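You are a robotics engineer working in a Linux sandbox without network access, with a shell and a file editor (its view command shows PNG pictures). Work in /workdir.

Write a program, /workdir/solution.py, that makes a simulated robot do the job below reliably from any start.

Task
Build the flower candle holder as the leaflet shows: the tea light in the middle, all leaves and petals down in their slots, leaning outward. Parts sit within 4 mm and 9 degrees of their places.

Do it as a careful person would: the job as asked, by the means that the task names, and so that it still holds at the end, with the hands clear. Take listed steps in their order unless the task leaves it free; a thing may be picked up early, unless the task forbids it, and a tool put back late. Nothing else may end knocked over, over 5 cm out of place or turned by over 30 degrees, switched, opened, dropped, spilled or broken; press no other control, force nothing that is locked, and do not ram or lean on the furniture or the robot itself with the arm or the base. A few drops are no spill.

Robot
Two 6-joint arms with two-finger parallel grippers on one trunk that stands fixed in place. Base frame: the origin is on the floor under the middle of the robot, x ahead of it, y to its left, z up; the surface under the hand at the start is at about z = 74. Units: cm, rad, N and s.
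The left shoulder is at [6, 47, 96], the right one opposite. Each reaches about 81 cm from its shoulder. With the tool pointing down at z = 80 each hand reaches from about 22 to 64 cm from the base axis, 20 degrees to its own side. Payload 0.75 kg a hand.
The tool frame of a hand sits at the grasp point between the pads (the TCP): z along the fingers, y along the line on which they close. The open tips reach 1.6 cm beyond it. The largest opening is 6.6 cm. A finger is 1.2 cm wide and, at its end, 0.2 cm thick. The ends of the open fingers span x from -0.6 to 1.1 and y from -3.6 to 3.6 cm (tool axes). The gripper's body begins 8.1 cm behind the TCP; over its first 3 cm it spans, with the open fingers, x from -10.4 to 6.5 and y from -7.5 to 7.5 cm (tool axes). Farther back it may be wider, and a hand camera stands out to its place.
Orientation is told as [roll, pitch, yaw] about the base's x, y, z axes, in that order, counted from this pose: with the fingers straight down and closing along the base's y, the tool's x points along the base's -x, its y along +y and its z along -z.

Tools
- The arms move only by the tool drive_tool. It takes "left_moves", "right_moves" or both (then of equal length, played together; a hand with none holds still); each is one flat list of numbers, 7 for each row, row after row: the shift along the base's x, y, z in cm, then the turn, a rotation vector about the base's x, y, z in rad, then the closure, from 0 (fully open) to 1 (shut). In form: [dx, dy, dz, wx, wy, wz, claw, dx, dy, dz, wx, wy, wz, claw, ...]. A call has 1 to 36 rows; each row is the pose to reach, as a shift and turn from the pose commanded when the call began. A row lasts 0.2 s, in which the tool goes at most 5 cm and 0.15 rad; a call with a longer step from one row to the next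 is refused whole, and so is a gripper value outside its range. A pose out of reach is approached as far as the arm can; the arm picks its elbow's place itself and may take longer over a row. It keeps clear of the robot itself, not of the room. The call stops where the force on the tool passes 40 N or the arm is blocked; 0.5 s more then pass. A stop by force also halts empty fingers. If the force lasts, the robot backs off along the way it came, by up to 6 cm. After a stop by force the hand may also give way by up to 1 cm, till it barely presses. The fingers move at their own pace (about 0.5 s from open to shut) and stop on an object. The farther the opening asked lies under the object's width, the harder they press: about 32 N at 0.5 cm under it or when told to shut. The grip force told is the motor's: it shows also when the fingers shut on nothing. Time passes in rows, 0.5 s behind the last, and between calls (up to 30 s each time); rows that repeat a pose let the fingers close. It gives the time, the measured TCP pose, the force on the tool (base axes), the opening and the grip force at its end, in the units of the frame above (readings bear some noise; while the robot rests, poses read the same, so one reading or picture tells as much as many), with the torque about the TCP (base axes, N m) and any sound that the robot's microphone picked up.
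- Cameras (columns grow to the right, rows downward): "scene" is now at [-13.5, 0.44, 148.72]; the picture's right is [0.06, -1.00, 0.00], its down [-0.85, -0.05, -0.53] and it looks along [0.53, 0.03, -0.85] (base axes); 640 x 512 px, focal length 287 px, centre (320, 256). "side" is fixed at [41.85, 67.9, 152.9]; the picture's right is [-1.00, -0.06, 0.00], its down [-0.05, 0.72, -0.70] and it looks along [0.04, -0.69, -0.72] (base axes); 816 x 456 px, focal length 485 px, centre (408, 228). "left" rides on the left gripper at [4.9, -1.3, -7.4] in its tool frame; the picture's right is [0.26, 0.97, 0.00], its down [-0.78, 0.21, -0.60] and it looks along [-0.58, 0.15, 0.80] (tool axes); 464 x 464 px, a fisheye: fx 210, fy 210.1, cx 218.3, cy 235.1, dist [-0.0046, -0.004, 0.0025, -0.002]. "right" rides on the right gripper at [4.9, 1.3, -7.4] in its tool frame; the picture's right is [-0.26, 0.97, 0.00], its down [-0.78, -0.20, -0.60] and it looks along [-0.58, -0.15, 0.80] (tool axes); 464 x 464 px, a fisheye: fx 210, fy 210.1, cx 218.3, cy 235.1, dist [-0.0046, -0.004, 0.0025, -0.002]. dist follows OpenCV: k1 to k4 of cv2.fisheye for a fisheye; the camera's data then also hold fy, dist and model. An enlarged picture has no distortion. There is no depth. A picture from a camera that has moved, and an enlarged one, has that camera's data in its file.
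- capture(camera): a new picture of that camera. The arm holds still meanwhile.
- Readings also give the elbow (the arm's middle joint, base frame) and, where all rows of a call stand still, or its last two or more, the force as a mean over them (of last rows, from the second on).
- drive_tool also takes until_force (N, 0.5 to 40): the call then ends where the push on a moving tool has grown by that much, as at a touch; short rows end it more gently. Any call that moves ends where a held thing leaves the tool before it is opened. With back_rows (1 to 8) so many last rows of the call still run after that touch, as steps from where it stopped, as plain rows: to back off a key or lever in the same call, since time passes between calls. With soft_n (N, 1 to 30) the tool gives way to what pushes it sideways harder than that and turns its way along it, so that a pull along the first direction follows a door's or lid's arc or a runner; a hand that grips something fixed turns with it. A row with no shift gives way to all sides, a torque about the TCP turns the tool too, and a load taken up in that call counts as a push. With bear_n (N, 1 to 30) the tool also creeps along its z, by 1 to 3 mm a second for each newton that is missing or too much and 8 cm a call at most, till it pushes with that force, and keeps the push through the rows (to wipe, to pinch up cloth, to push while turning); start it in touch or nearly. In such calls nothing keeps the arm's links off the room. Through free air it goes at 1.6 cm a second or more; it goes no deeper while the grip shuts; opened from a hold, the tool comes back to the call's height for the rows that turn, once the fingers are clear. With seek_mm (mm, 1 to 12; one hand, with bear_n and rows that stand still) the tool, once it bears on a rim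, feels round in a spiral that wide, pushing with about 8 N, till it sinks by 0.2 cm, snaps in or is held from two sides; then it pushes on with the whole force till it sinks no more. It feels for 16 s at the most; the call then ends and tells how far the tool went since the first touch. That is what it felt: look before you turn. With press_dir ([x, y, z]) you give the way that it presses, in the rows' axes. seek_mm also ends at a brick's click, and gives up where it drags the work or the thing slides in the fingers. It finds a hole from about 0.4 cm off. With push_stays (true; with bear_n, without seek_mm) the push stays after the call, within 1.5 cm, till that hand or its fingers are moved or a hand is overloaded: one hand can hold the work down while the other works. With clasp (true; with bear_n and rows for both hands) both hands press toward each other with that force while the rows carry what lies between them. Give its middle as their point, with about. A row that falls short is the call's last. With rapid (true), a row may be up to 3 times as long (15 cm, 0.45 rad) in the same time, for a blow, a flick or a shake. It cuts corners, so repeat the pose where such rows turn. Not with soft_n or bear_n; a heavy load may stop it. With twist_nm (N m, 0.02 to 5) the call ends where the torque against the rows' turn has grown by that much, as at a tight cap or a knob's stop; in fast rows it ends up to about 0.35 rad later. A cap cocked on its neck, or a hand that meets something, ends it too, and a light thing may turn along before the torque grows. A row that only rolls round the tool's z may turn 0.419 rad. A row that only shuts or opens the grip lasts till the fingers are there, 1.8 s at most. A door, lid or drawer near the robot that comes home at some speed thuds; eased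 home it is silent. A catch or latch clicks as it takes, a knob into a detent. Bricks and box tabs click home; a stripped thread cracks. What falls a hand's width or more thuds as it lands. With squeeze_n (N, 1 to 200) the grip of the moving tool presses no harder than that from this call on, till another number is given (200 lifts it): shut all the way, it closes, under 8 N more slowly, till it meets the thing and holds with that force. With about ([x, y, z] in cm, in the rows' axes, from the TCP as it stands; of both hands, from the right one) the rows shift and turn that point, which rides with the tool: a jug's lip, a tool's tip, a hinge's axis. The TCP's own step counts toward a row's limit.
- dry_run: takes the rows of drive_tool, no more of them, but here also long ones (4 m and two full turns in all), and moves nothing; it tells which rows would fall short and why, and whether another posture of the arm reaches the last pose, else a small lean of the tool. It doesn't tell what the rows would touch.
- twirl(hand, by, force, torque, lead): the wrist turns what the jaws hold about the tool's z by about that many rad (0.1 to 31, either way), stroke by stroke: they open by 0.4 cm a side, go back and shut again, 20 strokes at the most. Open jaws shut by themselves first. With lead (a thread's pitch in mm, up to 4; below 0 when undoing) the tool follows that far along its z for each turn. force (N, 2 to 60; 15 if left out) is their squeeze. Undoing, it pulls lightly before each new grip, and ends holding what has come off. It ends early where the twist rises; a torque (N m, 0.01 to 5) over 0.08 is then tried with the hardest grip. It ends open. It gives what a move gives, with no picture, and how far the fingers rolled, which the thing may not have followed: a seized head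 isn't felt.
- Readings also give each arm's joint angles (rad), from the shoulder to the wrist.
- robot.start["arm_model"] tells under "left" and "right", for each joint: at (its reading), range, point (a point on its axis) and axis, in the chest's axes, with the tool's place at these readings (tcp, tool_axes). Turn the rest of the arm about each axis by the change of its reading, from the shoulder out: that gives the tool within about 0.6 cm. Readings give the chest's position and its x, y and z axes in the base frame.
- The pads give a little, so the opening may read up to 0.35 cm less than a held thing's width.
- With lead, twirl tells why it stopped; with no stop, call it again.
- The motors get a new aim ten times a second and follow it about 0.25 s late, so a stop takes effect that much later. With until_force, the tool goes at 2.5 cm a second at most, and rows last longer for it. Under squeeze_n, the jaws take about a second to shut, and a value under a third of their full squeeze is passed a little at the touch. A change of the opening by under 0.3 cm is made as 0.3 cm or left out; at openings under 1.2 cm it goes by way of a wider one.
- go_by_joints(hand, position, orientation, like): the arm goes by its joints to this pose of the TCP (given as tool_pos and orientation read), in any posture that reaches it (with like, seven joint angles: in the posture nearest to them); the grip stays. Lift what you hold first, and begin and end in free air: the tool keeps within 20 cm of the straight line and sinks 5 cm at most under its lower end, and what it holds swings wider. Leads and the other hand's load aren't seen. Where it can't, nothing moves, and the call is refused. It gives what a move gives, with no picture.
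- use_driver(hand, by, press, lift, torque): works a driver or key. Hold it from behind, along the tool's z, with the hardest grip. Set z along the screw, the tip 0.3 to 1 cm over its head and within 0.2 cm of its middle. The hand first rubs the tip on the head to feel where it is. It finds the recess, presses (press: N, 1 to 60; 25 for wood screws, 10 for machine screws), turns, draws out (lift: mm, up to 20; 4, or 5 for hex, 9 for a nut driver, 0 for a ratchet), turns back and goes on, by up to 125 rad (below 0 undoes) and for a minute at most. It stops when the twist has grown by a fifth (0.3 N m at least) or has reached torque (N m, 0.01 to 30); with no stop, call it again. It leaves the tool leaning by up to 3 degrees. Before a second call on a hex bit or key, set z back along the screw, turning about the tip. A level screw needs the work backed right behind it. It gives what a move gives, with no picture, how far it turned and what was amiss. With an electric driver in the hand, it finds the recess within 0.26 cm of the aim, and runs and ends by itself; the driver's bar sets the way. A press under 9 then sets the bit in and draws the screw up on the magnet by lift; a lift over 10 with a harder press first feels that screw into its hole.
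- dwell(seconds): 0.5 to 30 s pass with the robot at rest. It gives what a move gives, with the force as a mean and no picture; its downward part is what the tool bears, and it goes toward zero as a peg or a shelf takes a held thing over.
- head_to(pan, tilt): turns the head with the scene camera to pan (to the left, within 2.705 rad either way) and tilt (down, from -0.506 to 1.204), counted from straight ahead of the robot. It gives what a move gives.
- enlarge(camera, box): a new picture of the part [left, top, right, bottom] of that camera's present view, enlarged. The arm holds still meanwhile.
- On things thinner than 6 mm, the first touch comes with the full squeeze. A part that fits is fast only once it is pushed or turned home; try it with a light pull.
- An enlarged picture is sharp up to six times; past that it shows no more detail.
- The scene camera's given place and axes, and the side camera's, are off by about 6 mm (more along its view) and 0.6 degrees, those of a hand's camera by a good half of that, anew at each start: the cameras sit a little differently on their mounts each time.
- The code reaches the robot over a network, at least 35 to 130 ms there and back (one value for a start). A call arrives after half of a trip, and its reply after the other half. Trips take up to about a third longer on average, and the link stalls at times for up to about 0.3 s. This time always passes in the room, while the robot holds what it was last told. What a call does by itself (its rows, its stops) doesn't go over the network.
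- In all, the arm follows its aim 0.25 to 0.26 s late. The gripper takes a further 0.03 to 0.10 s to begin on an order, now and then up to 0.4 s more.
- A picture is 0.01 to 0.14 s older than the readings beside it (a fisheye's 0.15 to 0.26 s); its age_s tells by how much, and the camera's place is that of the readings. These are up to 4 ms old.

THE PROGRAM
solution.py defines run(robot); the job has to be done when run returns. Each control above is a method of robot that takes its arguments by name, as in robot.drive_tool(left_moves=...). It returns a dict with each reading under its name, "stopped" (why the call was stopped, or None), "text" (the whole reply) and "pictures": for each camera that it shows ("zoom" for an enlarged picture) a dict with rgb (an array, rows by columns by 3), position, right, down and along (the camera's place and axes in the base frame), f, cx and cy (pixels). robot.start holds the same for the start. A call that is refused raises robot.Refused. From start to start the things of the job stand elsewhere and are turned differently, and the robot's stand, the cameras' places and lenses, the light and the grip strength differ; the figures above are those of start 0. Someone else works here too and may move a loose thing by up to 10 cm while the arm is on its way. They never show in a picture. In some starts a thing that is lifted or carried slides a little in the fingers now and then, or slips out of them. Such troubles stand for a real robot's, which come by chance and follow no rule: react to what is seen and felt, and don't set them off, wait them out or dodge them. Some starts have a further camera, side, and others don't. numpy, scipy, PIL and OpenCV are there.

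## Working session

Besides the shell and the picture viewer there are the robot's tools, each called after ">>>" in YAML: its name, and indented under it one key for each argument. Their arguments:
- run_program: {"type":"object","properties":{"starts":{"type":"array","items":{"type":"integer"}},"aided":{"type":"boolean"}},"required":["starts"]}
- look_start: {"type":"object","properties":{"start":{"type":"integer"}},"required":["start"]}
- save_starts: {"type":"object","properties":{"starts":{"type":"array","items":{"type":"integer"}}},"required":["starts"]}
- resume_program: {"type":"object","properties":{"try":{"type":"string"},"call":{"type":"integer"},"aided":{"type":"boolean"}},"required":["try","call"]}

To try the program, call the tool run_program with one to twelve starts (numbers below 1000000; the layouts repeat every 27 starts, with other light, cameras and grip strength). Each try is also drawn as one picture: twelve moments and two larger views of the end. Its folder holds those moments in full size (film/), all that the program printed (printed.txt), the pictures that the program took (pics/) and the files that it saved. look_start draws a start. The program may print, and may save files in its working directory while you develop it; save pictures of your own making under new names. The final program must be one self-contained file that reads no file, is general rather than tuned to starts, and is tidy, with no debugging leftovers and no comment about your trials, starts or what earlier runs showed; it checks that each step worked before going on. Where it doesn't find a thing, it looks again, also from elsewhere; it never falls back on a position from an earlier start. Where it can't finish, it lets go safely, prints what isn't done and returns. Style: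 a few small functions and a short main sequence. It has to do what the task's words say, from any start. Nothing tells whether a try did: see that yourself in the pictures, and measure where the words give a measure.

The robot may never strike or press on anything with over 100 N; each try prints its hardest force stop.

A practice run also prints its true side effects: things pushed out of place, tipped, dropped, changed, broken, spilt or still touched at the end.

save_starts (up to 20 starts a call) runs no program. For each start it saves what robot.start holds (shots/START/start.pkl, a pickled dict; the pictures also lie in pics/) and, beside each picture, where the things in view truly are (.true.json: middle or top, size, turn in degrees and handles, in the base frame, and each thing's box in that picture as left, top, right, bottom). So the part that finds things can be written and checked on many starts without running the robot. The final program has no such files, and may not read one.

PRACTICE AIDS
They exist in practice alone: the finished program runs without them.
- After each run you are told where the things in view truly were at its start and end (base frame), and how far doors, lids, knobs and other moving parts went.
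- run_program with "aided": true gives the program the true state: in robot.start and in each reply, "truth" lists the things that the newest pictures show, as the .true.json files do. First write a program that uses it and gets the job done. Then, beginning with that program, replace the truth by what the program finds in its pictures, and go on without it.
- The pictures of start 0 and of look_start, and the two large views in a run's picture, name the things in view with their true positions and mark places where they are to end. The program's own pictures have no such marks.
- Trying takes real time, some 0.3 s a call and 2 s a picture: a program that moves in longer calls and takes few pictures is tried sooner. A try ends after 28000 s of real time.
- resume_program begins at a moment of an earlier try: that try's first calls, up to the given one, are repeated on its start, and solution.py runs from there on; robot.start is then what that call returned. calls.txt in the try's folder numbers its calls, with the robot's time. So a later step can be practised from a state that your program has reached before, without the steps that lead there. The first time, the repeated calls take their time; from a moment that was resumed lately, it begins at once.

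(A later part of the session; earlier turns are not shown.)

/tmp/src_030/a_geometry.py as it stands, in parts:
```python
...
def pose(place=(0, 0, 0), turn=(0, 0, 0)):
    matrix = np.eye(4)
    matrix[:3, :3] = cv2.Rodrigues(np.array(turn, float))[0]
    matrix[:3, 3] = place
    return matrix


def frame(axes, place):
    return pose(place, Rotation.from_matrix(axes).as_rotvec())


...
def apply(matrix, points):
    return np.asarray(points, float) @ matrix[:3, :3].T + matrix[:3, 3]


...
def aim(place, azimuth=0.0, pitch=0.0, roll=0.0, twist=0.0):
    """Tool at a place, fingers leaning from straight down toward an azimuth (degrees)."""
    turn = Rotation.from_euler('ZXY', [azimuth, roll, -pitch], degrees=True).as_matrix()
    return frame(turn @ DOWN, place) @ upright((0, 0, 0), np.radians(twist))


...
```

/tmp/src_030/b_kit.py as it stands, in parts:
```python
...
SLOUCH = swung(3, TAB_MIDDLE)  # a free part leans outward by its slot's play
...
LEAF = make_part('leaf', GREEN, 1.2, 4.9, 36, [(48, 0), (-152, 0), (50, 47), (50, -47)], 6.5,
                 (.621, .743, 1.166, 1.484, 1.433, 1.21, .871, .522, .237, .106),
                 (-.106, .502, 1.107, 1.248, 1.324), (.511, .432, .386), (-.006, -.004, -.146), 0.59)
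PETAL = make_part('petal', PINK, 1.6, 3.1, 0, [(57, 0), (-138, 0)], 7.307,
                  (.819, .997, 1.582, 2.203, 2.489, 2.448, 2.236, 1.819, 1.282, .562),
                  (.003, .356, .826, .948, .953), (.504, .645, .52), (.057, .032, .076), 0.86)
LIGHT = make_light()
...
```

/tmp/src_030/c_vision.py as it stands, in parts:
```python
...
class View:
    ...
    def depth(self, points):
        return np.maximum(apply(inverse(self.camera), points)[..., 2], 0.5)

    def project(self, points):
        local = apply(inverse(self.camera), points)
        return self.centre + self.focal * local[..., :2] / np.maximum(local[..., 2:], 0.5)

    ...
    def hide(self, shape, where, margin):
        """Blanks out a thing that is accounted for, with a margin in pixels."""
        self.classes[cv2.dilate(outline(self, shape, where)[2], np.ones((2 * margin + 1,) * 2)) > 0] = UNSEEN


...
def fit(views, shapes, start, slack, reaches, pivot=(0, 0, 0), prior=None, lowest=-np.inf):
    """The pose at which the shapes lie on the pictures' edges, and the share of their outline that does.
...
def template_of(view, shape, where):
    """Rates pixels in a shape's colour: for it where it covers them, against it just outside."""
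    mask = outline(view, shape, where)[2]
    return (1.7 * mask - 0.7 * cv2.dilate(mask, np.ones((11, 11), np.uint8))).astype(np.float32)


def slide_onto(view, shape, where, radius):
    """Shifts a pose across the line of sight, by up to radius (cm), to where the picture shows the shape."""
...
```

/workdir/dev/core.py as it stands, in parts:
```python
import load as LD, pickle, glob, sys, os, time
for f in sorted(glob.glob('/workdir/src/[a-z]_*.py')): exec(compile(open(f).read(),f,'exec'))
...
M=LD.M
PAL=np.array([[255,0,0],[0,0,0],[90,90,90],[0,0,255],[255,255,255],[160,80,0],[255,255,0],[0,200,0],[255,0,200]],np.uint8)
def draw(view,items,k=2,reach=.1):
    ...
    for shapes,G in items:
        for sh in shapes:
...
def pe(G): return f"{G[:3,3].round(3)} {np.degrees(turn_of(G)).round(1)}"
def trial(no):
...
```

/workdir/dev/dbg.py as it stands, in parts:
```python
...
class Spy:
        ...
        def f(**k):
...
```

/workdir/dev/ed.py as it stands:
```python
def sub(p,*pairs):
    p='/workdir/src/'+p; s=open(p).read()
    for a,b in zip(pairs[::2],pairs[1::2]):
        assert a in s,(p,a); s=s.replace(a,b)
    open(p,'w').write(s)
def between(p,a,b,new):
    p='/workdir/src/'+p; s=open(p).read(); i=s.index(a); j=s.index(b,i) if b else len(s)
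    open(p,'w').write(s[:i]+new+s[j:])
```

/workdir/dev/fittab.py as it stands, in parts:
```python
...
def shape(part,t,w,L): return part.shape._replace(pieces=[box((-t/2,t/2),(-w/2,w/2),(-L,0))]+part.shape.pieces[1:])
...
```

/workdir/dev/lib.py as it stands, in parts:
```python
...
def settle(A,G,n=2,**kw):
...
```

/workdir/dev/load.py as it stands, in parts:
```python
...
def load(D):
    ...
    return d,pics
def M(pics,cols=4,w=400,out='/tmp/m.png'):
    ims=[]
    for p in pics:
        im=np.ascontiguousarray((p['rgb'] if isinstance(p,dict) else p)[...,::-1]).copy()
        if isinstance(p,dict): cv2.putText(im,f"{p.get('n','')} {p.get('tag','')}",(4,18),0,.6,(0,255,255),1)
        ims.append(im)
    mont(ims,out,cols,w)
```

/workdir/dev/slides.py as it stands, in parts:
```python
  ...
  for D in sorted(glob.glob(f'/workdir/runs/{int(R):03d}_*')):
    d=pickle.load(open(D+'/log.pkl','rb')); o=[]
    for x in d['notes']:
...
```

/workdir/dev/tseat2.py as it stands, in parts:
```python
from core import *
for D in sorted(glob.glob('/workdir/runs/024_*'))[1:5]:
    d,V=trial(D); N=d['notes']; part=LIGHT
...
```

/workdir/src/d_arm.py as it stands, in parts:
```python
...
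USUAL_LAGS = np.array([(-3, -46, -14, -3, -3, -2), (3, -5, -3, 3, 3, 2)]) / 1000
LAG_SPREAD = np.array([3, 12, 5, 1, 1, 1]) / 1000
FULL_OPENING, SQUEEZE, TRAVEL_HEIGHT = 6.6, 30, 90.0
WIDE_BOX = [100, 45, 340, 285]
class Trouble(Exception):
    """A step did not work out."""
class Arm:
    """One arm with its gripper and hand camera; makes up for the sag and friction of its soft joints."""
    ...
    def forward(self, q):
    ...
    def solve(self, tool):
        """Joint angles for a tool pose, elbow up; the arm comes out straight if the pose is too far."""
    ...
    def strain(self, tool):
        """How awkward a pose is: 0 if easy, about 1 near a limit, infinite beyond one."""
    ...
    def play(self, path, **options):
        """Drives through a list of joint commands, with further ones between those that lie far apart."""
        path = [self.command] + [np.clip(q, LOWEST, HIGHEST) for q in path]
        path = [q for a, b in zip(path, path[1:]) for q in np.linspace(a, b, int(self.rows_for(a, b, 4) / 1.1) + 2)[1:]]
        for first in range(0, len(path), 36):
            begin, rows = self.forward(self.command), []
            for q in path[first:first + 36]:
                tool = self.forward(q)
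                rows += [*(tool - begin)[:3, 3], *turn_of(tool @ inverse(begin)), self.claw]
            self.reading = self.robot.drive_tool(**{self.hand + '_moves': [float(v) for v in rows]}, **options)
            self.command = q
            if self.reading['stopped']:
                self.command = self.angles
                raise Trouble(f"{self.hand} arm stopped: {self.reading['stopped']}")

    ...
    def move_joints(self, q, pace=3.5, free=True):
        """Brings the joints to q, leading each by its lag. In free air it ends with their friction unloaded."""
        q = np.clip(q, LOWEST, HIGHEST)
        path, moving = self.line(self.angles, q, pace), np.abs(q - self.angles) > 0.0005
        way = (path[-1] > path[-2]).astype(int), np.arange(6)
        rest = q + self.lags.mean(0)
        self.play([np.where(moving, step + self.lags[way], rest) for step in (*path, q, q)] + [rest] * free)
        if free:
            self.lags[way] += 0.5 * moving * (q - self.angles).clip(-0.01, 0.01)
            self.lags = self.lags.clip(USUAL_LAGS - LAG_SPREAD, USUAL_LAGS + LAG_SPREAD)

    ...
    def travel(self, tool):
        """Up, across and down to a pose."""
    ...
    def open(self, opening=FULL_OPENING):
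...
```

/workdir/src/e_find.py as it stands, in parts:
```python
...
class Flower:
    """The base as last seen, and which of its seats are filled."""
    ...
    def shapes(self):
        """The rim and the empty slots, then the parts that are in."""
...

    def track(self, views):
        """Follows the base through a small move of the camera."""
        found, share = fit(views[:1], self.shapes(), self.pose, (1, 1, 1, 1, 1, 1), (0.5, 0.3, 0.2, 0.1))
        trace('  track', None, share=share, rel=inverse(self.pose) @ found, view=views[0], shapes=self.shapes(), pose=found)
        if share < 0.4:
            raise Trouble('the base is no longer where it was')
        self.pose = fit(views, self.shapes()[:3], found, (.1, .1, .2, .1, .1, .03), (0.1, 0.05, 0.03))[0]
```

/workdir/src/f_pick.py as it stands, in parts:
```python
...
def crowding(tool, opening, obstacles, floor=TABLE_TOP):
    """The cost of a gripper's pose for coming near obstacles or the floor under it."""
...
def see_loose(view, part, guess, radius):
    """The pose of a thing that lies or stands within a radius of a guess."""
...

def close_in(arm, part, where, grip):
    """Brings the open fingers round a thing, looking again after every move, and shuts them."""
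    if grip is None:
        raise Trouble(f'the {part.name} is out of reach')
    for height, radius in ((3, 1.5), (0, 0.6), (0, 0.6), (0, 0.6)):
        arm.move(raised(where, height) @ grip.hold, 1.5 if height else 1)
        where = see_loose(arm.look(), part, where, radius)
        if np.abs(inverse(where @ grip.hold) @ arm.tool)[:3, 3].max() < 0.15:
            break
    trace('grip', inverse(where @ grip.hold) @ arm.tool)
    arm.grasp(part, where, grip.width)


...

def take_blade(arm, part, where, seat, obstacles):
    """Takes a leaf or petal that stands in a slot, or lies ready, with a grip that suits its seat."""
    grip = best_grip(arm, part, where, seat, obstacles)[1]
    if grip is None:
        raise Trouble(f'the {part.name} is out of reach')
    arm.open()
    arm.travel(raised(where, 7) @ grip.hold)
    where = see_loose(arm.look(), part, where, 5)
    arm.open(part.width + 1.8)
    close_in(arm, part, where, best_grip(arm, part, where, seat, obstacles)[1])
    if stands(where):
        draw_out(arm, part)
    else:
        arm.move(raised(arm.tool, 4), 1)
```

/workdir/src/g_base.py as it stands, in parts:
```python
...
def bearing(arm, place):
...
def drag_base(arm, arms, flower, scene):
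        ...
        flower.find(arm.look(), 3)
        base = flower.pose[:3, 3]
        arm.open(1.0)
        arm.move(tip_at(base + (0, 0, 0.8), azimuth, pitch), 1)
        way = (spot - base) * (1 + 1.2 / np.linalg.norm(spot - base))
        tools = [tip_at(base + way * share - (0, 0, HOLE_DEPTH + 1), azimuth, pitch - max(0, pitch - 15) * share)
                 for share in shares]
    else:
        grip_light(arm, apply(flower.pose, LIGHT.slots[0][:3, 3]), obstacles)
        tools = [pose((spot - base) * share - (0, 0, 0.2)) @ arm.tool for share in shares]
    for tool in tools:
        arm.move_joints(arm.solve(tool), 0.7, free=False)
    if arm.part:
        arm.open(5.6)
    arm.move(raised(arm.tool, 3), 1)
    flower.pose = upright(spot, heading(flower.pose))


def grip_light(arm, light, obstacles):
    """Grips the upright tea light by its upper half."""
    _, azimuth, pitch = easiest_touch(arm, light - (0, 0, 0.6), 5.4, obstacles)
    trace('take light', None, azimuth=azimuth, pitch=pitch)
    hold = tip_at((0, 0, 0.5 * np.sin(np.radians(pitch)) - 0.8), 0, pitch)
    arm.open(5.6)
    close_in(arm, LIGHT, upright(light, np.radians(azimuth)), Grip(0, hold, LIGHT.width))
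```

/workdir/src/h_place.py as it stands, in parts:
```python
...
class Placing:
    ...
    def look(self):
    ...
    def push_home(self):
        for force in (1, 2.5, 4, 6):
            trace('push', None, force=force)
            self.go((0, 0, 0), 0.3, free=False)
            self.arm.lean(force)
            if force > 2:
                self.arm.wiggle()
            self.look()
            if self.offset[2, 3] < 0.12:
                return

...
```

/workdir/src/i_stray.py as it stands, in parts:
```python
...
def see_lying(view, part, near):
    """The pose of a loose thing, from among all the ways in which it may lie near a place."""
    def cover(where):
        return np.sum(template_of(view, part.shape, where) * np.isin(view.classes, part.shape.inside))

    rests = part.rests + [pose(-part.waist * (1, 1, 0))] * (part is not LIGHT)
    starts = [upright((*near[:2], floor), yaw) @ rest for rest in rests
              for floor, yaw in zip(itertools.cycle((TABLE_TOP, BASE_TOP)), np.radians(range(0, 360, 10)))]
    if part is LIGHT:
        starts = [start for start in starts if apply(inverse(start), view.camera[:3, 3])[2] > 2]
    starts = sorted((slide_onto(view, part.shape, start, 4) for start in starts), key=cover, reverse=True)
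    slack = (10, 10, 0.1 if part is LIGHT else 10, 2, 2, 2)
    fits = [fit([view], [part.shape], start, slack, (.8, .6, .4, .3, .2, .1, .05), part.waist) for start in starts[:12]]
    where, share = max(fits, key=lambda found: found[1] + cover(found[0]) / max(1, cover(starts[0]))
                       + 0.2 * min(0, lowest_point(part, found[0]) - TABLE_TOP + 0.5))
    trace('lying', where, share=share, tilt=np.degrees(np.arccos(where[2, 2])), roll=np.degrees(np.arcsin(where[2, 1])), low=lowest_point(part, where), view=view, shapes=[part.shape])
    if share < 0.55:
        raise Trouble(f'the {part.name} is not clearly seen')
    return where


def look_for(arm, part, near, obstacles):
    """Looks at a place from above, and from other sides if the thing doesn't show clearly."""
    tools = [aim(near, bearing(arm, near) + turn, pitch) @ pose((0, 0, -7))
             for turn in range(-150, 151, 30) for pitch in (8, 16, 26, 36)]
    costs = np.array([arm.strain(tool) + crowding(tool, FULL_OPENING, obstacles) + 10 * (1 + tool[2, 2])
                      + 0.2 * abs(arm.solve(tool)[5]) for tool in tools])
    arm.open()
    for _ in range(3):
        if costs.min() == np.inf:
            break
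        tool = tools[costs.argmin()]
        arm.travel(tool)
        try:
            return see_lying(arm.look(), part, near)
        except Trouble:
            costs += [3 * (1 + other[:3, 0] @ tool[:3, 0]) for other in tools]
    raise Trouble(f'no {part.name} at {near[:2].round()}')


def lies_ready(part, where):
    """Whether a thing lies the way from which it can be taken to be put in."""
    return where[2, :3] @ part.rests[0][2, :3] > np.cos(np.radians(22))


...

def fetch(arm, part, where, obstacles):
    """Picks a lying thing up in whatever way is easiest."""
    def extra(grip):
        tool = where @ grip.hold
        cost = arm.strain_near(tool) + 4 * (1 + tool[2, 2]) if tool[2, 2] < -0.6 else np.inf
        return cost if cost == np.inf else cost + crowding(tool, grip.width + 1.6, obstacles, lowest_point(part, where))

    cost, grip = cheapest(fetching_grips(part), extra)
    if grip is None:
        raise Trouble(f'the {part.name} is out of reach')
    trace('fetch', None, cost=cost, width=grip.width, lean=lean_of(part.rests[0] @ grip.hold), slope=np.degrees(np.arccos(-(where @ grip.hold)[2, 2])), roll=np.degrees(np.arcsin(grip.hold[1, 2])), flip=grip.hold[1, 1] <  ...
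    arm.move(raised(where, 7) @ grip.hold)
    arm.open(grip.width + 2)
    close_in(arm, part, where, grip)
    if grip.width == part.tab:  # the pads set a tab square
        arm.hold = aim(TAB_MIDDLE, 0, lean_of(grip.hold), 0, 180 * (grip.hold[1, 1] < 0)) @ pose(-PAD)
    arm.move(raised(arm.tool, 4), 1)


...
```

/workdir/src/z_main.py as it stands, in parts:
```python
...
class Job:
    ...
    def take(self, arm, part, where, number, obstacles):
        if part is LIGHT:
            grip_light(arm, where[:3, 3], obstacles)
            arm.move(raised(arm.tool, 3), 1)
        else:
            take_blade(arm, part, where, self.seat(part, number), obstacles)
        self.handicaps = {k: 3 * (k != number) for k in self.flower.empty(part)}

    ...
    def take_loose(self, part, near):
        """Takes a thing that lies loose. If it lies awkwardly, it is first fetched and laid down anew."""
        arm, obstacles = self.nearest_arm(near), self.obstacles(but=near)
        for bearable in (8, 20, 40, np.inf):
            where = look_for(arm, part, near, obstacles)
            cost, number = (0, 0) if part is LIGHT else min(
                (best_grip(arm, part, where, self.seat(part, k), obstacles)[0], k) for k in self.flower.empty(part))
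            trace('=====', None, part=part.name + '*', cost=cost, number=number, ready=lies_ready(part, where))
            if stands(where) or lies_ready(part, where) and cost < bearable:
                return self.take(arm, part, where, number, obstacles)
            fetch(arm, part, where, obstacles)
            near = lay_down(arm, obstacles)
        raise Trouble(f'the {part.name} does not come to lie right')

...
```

```bash
cd /workdir/dev; cat > tlag.py <<'EOF'
from core import *
import matplotlib; matplotlib.use('Agg'); import matplotlib.pyplot as plt
class R: pass
rows=[]
for D in sorted(glob.glob('/workdir/runs/031_*')+glob.glob('/workdir/runs/024_*')):
    d=pickle.load(open(D+'/log.pkl','rb')); r=R(); r.start=dict(d['start'],pictures={'left':0,'right':0})
    A={h:Arm(r,h) for h in('left','right')}
    for l in d['log']:
        n=l['note']
        if l['call']!='drive_tool' or 'cmd' not in n or l['reply']['stopped']: continue
        a=A[n['hand']]; m=np.array(l['args'][n['hand']+'_moves']).reshape(-1,7)
        if len(m)<5 or np.allclose(m[-1],m[-2]): continue
        end=a.forward(n['cmd']); R0=pose(turn=m[-1,3:6]).T@end; 
        T=pose(turn=m[-2,3:6])@frame(R0[:3,:3],(0,0,0)); T[:3,3]=end[:3,3]-m[-1,:3]+m[-2,:3]
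        lead=a.solve(T); q=n['q']
        w=n['tool'][:3,3]-10*n['tool'][:3,2]-a.shoulder
        rows.append([np.hypot(*w[:2]),*(lead-q)*1000,*(lead-n['cmd'])*1000,*(q-n['q0'])*1000,*(n['cmd']-q)*1000])
rows=np.array(rows); f,ax=plt.subplots(2,3,figsize=(18,10))
for k,j in enumerate((1,2,4)):
    big=np.abs(rows[:,13+j])>8
    ax[0,k].scatter(rows[big,0],rows[big,1+j],c=np.sign(rows[big,7+j]),s=6,cmap='coolwarm'); ax[0,k].set_title(f'lead-q joint {j}'); ax[0,k].set_ylim(-80,30); ax[0,k].grid()
    ax[1,k].scatter(rows[big,0],rows[big,19+j],c=np.sign(rows[big,7+j]),s=6,cmap='coolwarm'); ax[1,k].set_title(f'rest-q joint {j}'); ax[1,k].set_ylim(-80,30); ax[1,k].grid()
plt.tight_layout(); plt.savefig('/tmp/m.png',dpi=80)
EOF
python tlag.py
```

```text
Traceback (most recent call last):
  File "/workdir/dev/tlag.py", line 2, in <module>
    import matplotlib; matplotlib.use('Agg'); import matplotlib.pyplot as plt
    ^^^^^^^^^^^^^^^^^
ModuleNotFoundError: No module named 'matplotlib'
```

View /tmp/m.png

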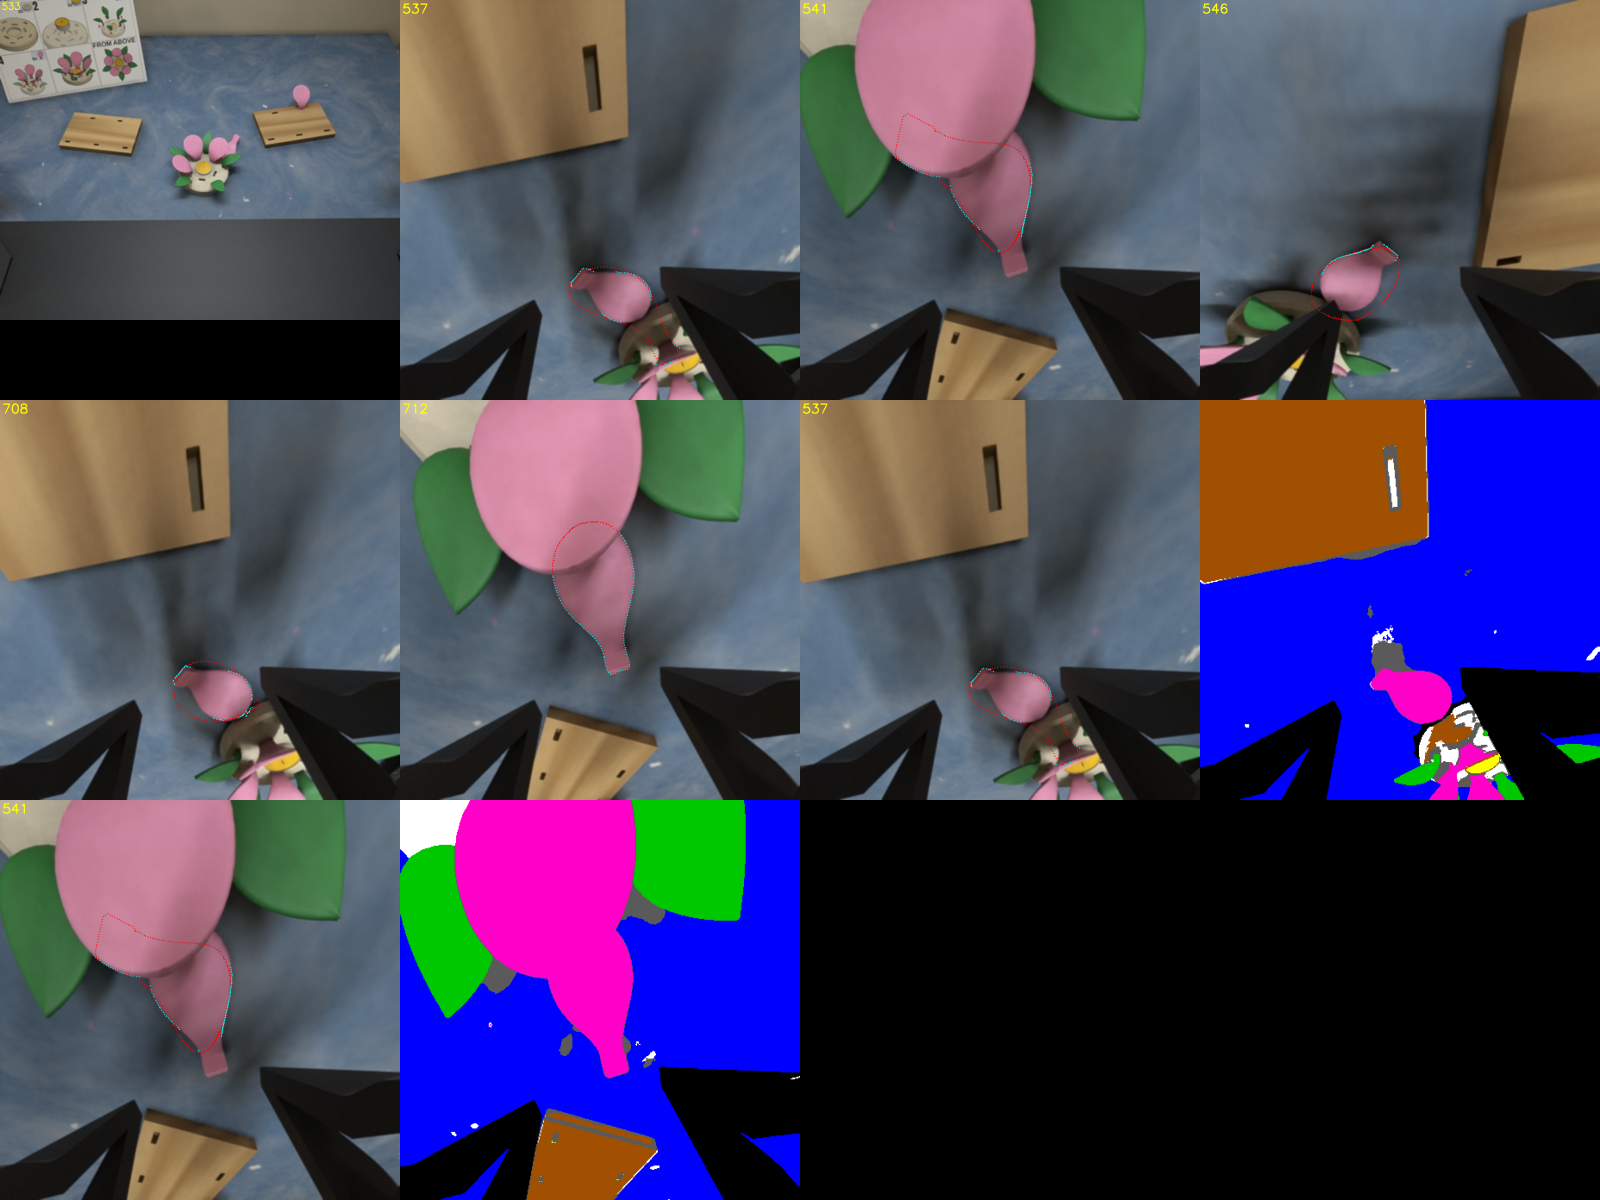

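```bash
cd /workdir/dev; sed -i '/matplotlib/d; /^rows=np.array/,$d' tlag.py; cat >> tlag.py <<'EOF'
rows=np.array(rows)
for j in (1,2,4):
  for s in (-1,1):
    print('joint',j,'dir',s)
    for lo in range(20,65,5):
        k=(np.abs(rows[:,13+j])>6)&(np.sign(rows[:,7+j])==s)&(rows[:,0]>=lo)&(rows[:,0]<lo+5)
        if k.sum()>3: print('  ',lo,k.sum(),np.percentile(rows[k,1+j],[5,25,50,75,95]).round())
EOF
python tlag.py
```

```text
joint 1 dir -1
   20 177 [-27. -24. -22. -19. -14.]
   25 12 [-34. -33. -31. -28. -26.]
   30 21 [-35. -34. -32. -30. -26.]
   35 19 [-40. -37. -36. -32. -30.]
   40 34 [-43. -42. -38. -37. -34.]
   45 34 [-47. -45. -43. -41. -38.]
   50 242 [-54. -51. -48. -46. -41.]
   55 110 [-57. -53. -50. -47. -41.]
   60 6 [-62. -59. -57. -55. -41.]
joint 1 dir 1
   20 41 [-6.  1.  3.  5.  6.]
   25 12 [-7. -1.  1.  2.  4.]
   30 32 [-5. -2. -1.  1.  4.]
   35 61 [-6. -2. -1.  0.  2.]
   40 126 [-6. -4. -3. -1.  1.]
   45 125 [-8. -5. -4. -2. -0.]
   50 407 [-11.  -8.  -6.  -4.  -0.]
   55 259 [-13.  -8.  -6.  -4.   0.]
   60 32 [-16. -11.  -9.  -6.   4.]
joint 2 dir -1
   25 11 [-18. -16. -14. -11.  -7.]
   30 24 [-19. -15. -13. -11.  -9.]
   35 33 [-20. -17. -15. -11.  -8.]
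   40 80 [-21. -16. -14. -11.  -9.]
   45 81 [-21. -18. -15. -11.  -8.]
   50 366 [-22. -17. -14. -10.  -5.]
   55 192 [-25. -18. -14. -10.  -4.]
   60 23 [-46. -21. -11.  -7.  -4.]
joint 2 dir 1
   20 179 [-3. -0.  2.  4.  7.]
   25 12 [-2.  0.  3.  5.  6.]
   30 28 [-3. -2.  0.  2.  5.]
   35 44 [-3. -1.  1.  3.  5.]
   40 82 [-4. -1.  1.  3.  6.]
   45 83 [-4. -1.  1.  4.  8.]
   50 309 [-7. -3.  0.  3.  7.]
   55 176 [-8. -3. -0.  4.  9.]
   60 24 [-10.  -3.   1.   5.  12.]
joint 4 dir -1
   20 173 [-12.  -6.  -4.  -2.   1.]
   25 13 [-5. -2. -1.  0.  2.]
   30 27 [-5. -5. -2.  1.  2.]
   35 51 [-8. -6. -4. -2.  0.]
   40 92 [-9. -6. -4. -2.  0.]
   45 100 [-11.  -7.  -5.  -3.  -0.]
   50 308 [-9. -6. -3. -1.  3.]
   55 190 [-11.  -7.  -5.  -2.   2.]
   60 28 [-14.  -9.  -7.  -2.   4.]
joint 4 dir 1
   25 11 [-0.  4.  4.  7. 10.]
   30 28 [-2.  1.  3.  5.  9.]
   35 32 [-3. -0.  2.  5.  7.]
   40 75 [-4. -1.  2.  3.  7.]
   45 75 [-4. -0.  2.  4.  7.]
   50 403 [-3.  1.  3.  5.  8.]
   55 191 [-5. -0.  2.  6. 10.]
   60 19 [-6. -3. -1.  8. 18.]
```

```bash
cd /workdir/dev; cat > _e.py <<'EOF'
from ed import *
sub('d_arm.py','''LAG_SPREAD = np.array([3, 12, 5, 1, 1, 1]) / 1000
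''','''LAG_SPREAD = np.array([3, 10, 5, 1, 1, 1]) / 1000
LAG_PER_CM = np.outer((-0.9, -0.28), (0, 1, 0, 0, 0, 0)) / 1000  # the shoulder sags more with the reach
''','''        rest = q + self.lags.mean(0)
        self.play([np.where(moving, step + self.lags[way], rest) for step in (*path, q, q)] + [rest] * free)
''','''        reach = np.linalg.norm((apply(self.forward(q), (0, 0, -10)) - self.shoulder)[:2])
        lags = self.lags + LAG_PER_CM * (reach - 50)
        rest = q + lags.mean(0)
        self.play([np.where(moving, step + lags[way], rest) for step in (*path, q, q)] + [rest] * free)
''')
sub('h_place.py','for force in (1, 2.5, 4, 6):','for force in (1,) if self.part is LIGHT else (1, 2.5, 4):')
sub('e_find.py','''    def track(self''','''    def hidden_in(self, view):
        """Blanks out the leaves and petals that are in, wherever they show in a picture."""
        found = fit([view], self.shapes(), self.level, (3, 3, 3, 1.5, 1.5, 1.5), (1.5, 1.2, 0.9, 0.6, 0.4, 0.2))[0]
        for part in (LEAF, PETAL):
            for k in self.filled[part.name]:
                view.hide(part.shape, found @ part.slots[k] @ SLOUCH, 4)
        return view

    def track(self''')
EOF
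python _e.py; cat > tly2.py <<'EOF'
from core import *
d,V=trial('/workdir/runs/031_start2'); fl=Flower()
fl.pose=[n for n in d['notes'] if n['tag']=='  track' and n['n']<527][-1]['pose']
nums=[(n['part'],n['number']) for n in d['notes'] if n['tag']=='=====' and n['n']<500]; print(nums)
fl.filled={'tea light':{0},'leaf':set(range(5)),'petal':{nums[6][1],nums[7][1],nums[-1][1]}}
def trace(tag,G=None,**k): print(tag,pe(G@pose(PETAL.waist)),{a:round(float(b),2) for a,b in k.items() if a in('share','tilt','low')})
out=[]
for n in (537,541,546,556,560,565):
    t=time.time(); v=fl.hidden_in(V[n]); out.append(PAL[v.classes])
    try: see_lying(v,PETAL,np.array([44,-9,75.4]))
    except Trouble: pass
    print(time.time()-t)
M(out,3,400)
EOF
python tly2.py
```

```text
[('tea light*', 0), ('leaf', 2), ('leaf', 3), ('leaf', 1), ('leaf', 4), ('leaf', 0), ('petal', 4), ('petal', 1), ('petal', 3), ('petal*', 0), ('petal*', 0)]
2.3525192737579346
2.456256628036499
2.3502516746520996
2.0718722343444824
2.1175577640533447
2.0737173557281494
```

View /tmp/m.png

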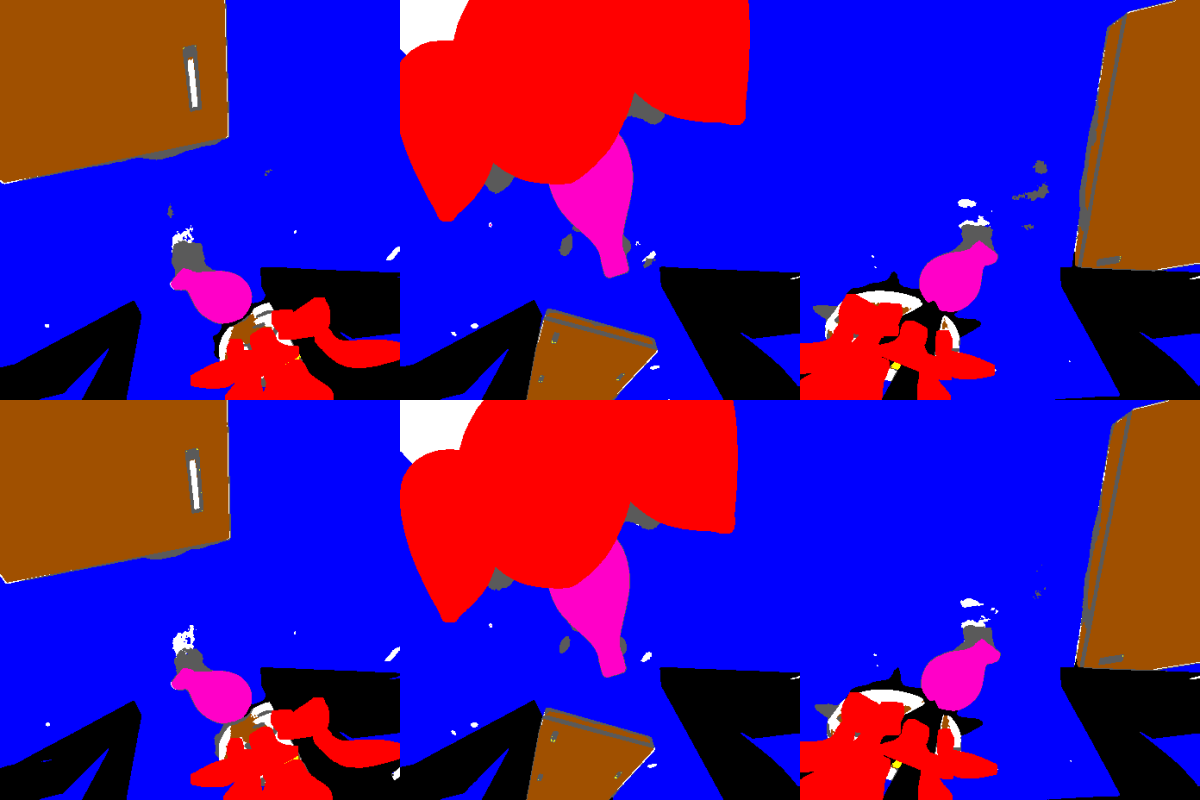

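```bash
cd /workdir/dev; sed -i 's/^out=\[\]/import core; core.trace=trace; out=[]/' tly2.py; python tly2.py
```

```text
[('tea light*', 0), ('leaf', 2), ('leaf', 3), ('leaf', 1), ('leaf', 4), ('leaf', 0), ('petal', 4), ('petal', 1), ('petal', 3), ('petal*', 0), ('petal*', 0)]
lying [43.175 -8.508 78.497] [  1.9  44.2 -43.5] {'share': 0.35, 'tilt': 43.11, 'low': 75.55}
2.255979299545288
lying [41.284 -5.245 74.142] [ -44.6 -126.8  -22.8] {'share': 0.98, 'tilt': 132.44, 'low': 73.81}
2.3142189979553223
lying [44.218 -7.294 80.721] [ 10.3   5.9 142.3] {'share': 0.31, 'tilt': 9.05, 'low': 75.07}
2.2708706855773926
lying [43.309 -8.673 79.178] [  5.4  36.5 -35.4] {'share': 0.39, 'tilt': 36.29, 'low': 75.8}
2.125992774963379
lying [41.176 -5.203 74.122] [ -44.3 -127.4  -22.9] {'share': 0.99, 'tilt': 132.86, 'low': 73.79}
2.158743143081665
lying [44.053 -7.165 77.845] [ 38.3  38.5 -45.3] {'share': 0.28, 'tilt': 52.8, 'low': 75.74}
1.9723007678985596
```

```bash
cd /workdir/dev; cat > _e.py <<'EOF'
from ed import *
sub('i_stray.py','''    rests = part.rests +''','''    def settle(start):
        slid = slide_onto(view, part.shape, start, 4)
        sight = apply(slid, part.waist) - view.camera[:3, 3]
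        return slide_onto(view, part.shape, pose(sight * (start - slid)[2, 3] / min(sight[2], -3)) @ slid, 1)

    rests = part.rests +''','sorted((slide_onto(view, part.shape, start, 4) for start in starts), key=cover, reverse=True)','sorted(map(settle, starts), key=cover, reverse=True)')
EOF
python _e.py; python tly2.py
```

```text
[('tea light*', 0), ('leaf', 2), ('leaf', 3), ('leaf', 1), ('leaf', 4), ('leaf', 0), ('petal', 4), ('petal', 1), ('petal', 3), ('petal*', 0), ('petal*', 0)]
lying [43.156 -8.728 78.765] [   3.6    4.2 -146.9] {'share': 0.43, 'tilt': 4.13, 'low': 73.44}
3.2478127479553223
lying [41.266 -5.238 74.157] [ -44.2 -127.6  -23. ] {'share': 0.97, 'tilt': 133.04, 'low': 73.82}
3.401468515396118
lying [45.185 -6.982 78.968] [ -59.6   -0.  -154.3] {'share': 0.35, 'tilt': 41.91, 'low': 73.49}
3.245229482650757
lying [43.148 -8.645 78.691] [  6.1  41.6 -54.9] {'share': 0.37, 'tilt': 40.38, 'low': 75.52}
3.0946385860443115
lying [41.178 -5.204 74.123] [ -44.3 -127.2  -23. ] {'share': 0.99, 'tilt': 132.68, 'low': 73.79}
3.2225561141967773
lying [45.407 -8.117 81.925] [ 23.2  -2.  138.3] {'share': 0.28, 'tilt': 17.96, 'low': 76.09}
3.1697769165039062
```

```bash
cd /workdir/dev; cat >> tly2.py <<'EOF'
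core.trace=lambda *a,**k:0
w=see_lying(V[541],PETAL,np.array([44,-9,75.4])); out=[]
for n in (537,546):
    v=V[n]; print(v.camera[:3,3],v.depth(apply(w,PETAL.waist)),v.project(apply(w,PETAL.waist)),v.project([44,-9,75.4]),v.classes.shape,v.focal)
    s=slide_onto(v,PETAL.shape,w,3); f,sh=fit([v],[PETAL.shape],s,(10,10,10,2,2,2),(.8,.6,.4,.3,.2,.1,.05),PETAL.waist); print(pe(f@pose(PETAL.waist)),sh)
    out+=[draw(v,[([PETAL.shape],w)]),draw(v,[([PETAL.shape],f)])]
M(out,4,400)
EOF
python tly2.py | tail -4
```

```text
[ 44.507 -16.16   89.55 ] 18.727001150869867 [260.287 348.457] [227.158 312.787] (464, 464) 231.3
[41.464 -5.386 74.135] [ -47.  -126.3  -20.9] 0.8173913043478261
[50.782 -8.851 89.761] 17.698976949058775 [172.033 332.359] [220.892 304.748] (464, 464) 231.3
[41.191 -5.33  73.886] [ -45.  -125.9  -23.5] 0.8854166666666666
```

View /tmp/m.png

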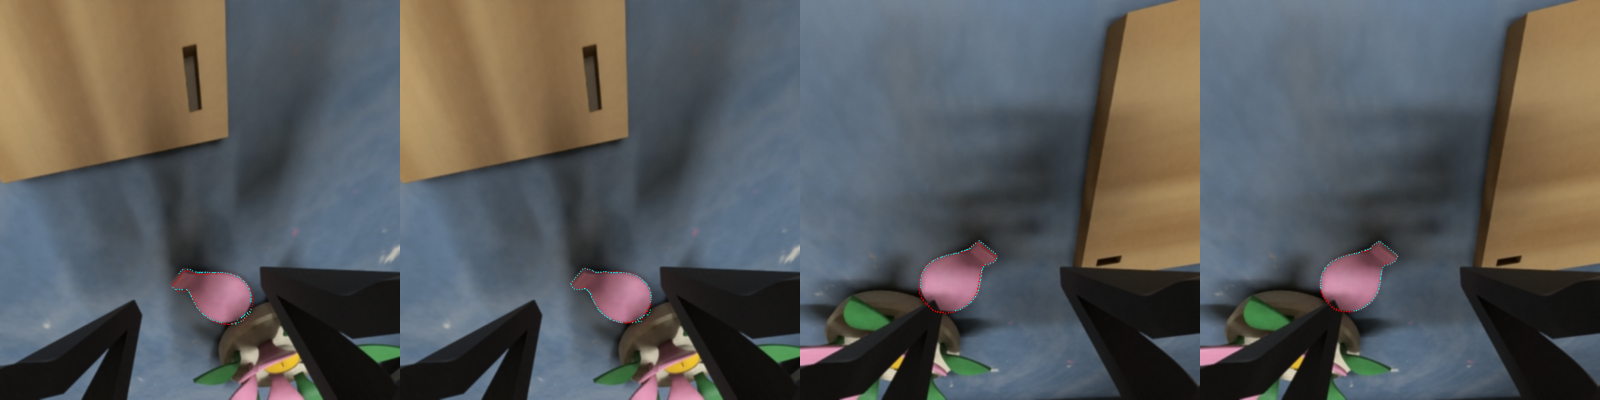

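```bash
cd /workdir/dev; cat > _e.py <<'EOF'
from ed import *
sub('i_stray.py','''        return np.sum(template_of(view, part.shape, where) * np.isin(view.classes, part.shape.inside))
''','''        template = template_of(view, part.shape, where)
        return np.sum(template * inside - 0.5 * (template > 0) * outside)
''','''    rests = part.rests +''','''    inside, outside = np.isin(view.classes, part.shape.inside), np.isin(view.classes, part.shape.outside)
    rests = part.rests +''')
EOF
python _e.py; python tly2.py | grep lying
```

```text
lying [41.46  -5.384 74.145] [ -47.  -126.2  -20.9] {'share': 0.81, 'tilt': 133.03, 'low': 73.89}
lying [41.283 -5.247 74.152] [ -44.2 -126.6  -23.1] {'share': 0.98, 'tilt': 132.15, 'low': 73.81}
lying [41.178 -5.321 73.878] [ -45.5 -125.4  -23. ] {'share': 0.92, 'tilt': 131.49, 'low': 73.55}
lying [41.411 -5.413 74.148] [ -47.6 -126.3  -20.4] {'share': 0.85, 'tilt': 133.35, 'low': 73.91}
lying [41.178 -5.204 74.123] [ -44.3 -127.2  -23. ] {'share': 0.99, 'tilt': 132.68, 'low': 73.79}
lying [41.324 -5.359 73.946] [ -44.3 -126.8  -23.9] {'share': 0.91, 'tilt': 132.23, 'low': 73.59}
```

```bash
cd /workdir/dev; cat > _e.py <<'EOF'
from ed import *
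sub('f_pick.py','def close_in(arm, part, where, grip):','def close_in(arm, flower, part, where, grip):',
'where = see_loose(arm.look(), part, where, radius)','where = see_loose(flower.hidden_in(arm.look()), part, where, radius)',
'def take_blade(arm, part, where, seat, obstacles):','def take_blade(arm, flower, part, where, seat, obstacles):',
'where = see_loose(arm.look(), part, where, 5)','where = see_loose(flower.hidden_in(arm.look()), part, where, 5)',
'close_in(arm, part, where, best_grip','close_in(arm, flower, part, where, best_grip')
sub('g_base.py','grip_light(arm, apply','grip_light(arm, flower, apply','def grip_light(arm, light','def grip_light(arm, flower, light','close_in(arm, LIGHT','close_in(arm, flower, LIGHT')
sub('i_stray.py','def fetch(arm, part','def fetch(arm, flower, part','close_in(arm, part','close_in(arm, flower, part')
between('i_stray.py','def look_for','def lies_ready','''def look_for(arm, flower, part, near, obstacles):
    """Looks at a place from above, and from other sides if the thing doesn't show clearly."""
    def cost(tool):
        sight = np.linspace(near, apply(tool, (4.9, 0, -7.4)), 10)[2:]
        blocked = np.mean(np.linalg.norm(sight[:, None] - obstacles, axis=2).min(1) < 2)
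        return (arm.strain(tool) + crowding(tool, FULL_OPENING, obstacles) + 10 * (1 + tool[2, 2]) + 6 * blocked
                + 0.2 * abs(arm.solve(tool)[5]))

    tools = [aim(near, bearing(arm, near) + turn, pitch) @ pose((0, 0, -back))
             for turn in range(-150, 151, 30) for pitch in (8, 16, 26, 36) for back in (7, 10)]
    costs = np.array([cost(tool) for tool in tools]) + np.resize((0, 1), len(tools))
    arm.open()
    for _ in range(4):
        if costs.min() == np.inf:
            break
        tool = tools[costs.argmin()]
        arm.travel(tool)
        try:
            return see_lying(flower.hidden_in(arm.look()), part, near)
        except Trouble:
            costs += [3 * (1 + other[:3, 0] @ tool[:3, 0]) for other in tools]
    raise Trouble(f'no {part.name} at {near[:2].round()}')


''')
sub('z_main.py','grip_light(arm, where','grip_light(arm, self.flower, where','take_blade(arm, part','take_blade(arm, self.flower, part','look_for(arm, part','look_for(arm, self.flower, part','fetch(arm, part','fetch(arm, self.flower, part')
EOF
python _e.py; cat > e_slip.py <<'EOF'

MOST_SETBACKS=40
SLIP=dict(p=0.6,rows=(12,55),parts=('leaf','petal'),most=1); ST=dict(left=None,count={},rng=None)
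_put=put_in
def put_in(arm,flower,part,number):
    if ST['rng'] is None: ST['rng']=np.random.default_rng(int(abs(arm.robot.start['left_tool_pos'][0])*1000)+SLIP.get('seed',0))
    key=part.name,len(flower.filled[part.name]); ST['left']=None
    if part.name in SLIP['parts'] and ST['count'].get(key,0)<SLIP['most']:
        ST['count'][key]=ST['count'].get(key,0)+1
        if ST['rng'].random()<SLIP['p']: ST['left']=int(ST['rng'].integers(*SLIP['rows']))
    try: _put(arm,flower,part,number)
    finally: ST['left']=None
_play0=Arm.play
def _slipping(s,path,**k):
    if ST['left'] is not None and s.part:
        if ST['left']<len(path):
            n=ST['left']; ST['left']=None
            if n: _play0(s,path[:n],**k)
            s.claw=max(0,1-(s.opening+1)/FULL_OPENING); trace('INJECT',None,at=s.tool[:3,3]); _play0(s,path[n:n+2]); s.part=None
            raise Trouble('injected slip')
        ST['left']-=len(path)
    _play0(s,path,**k)
Arm.play=_slipping
EOF
sh mk.sh e_slip.py
```

```text
(no output)
```

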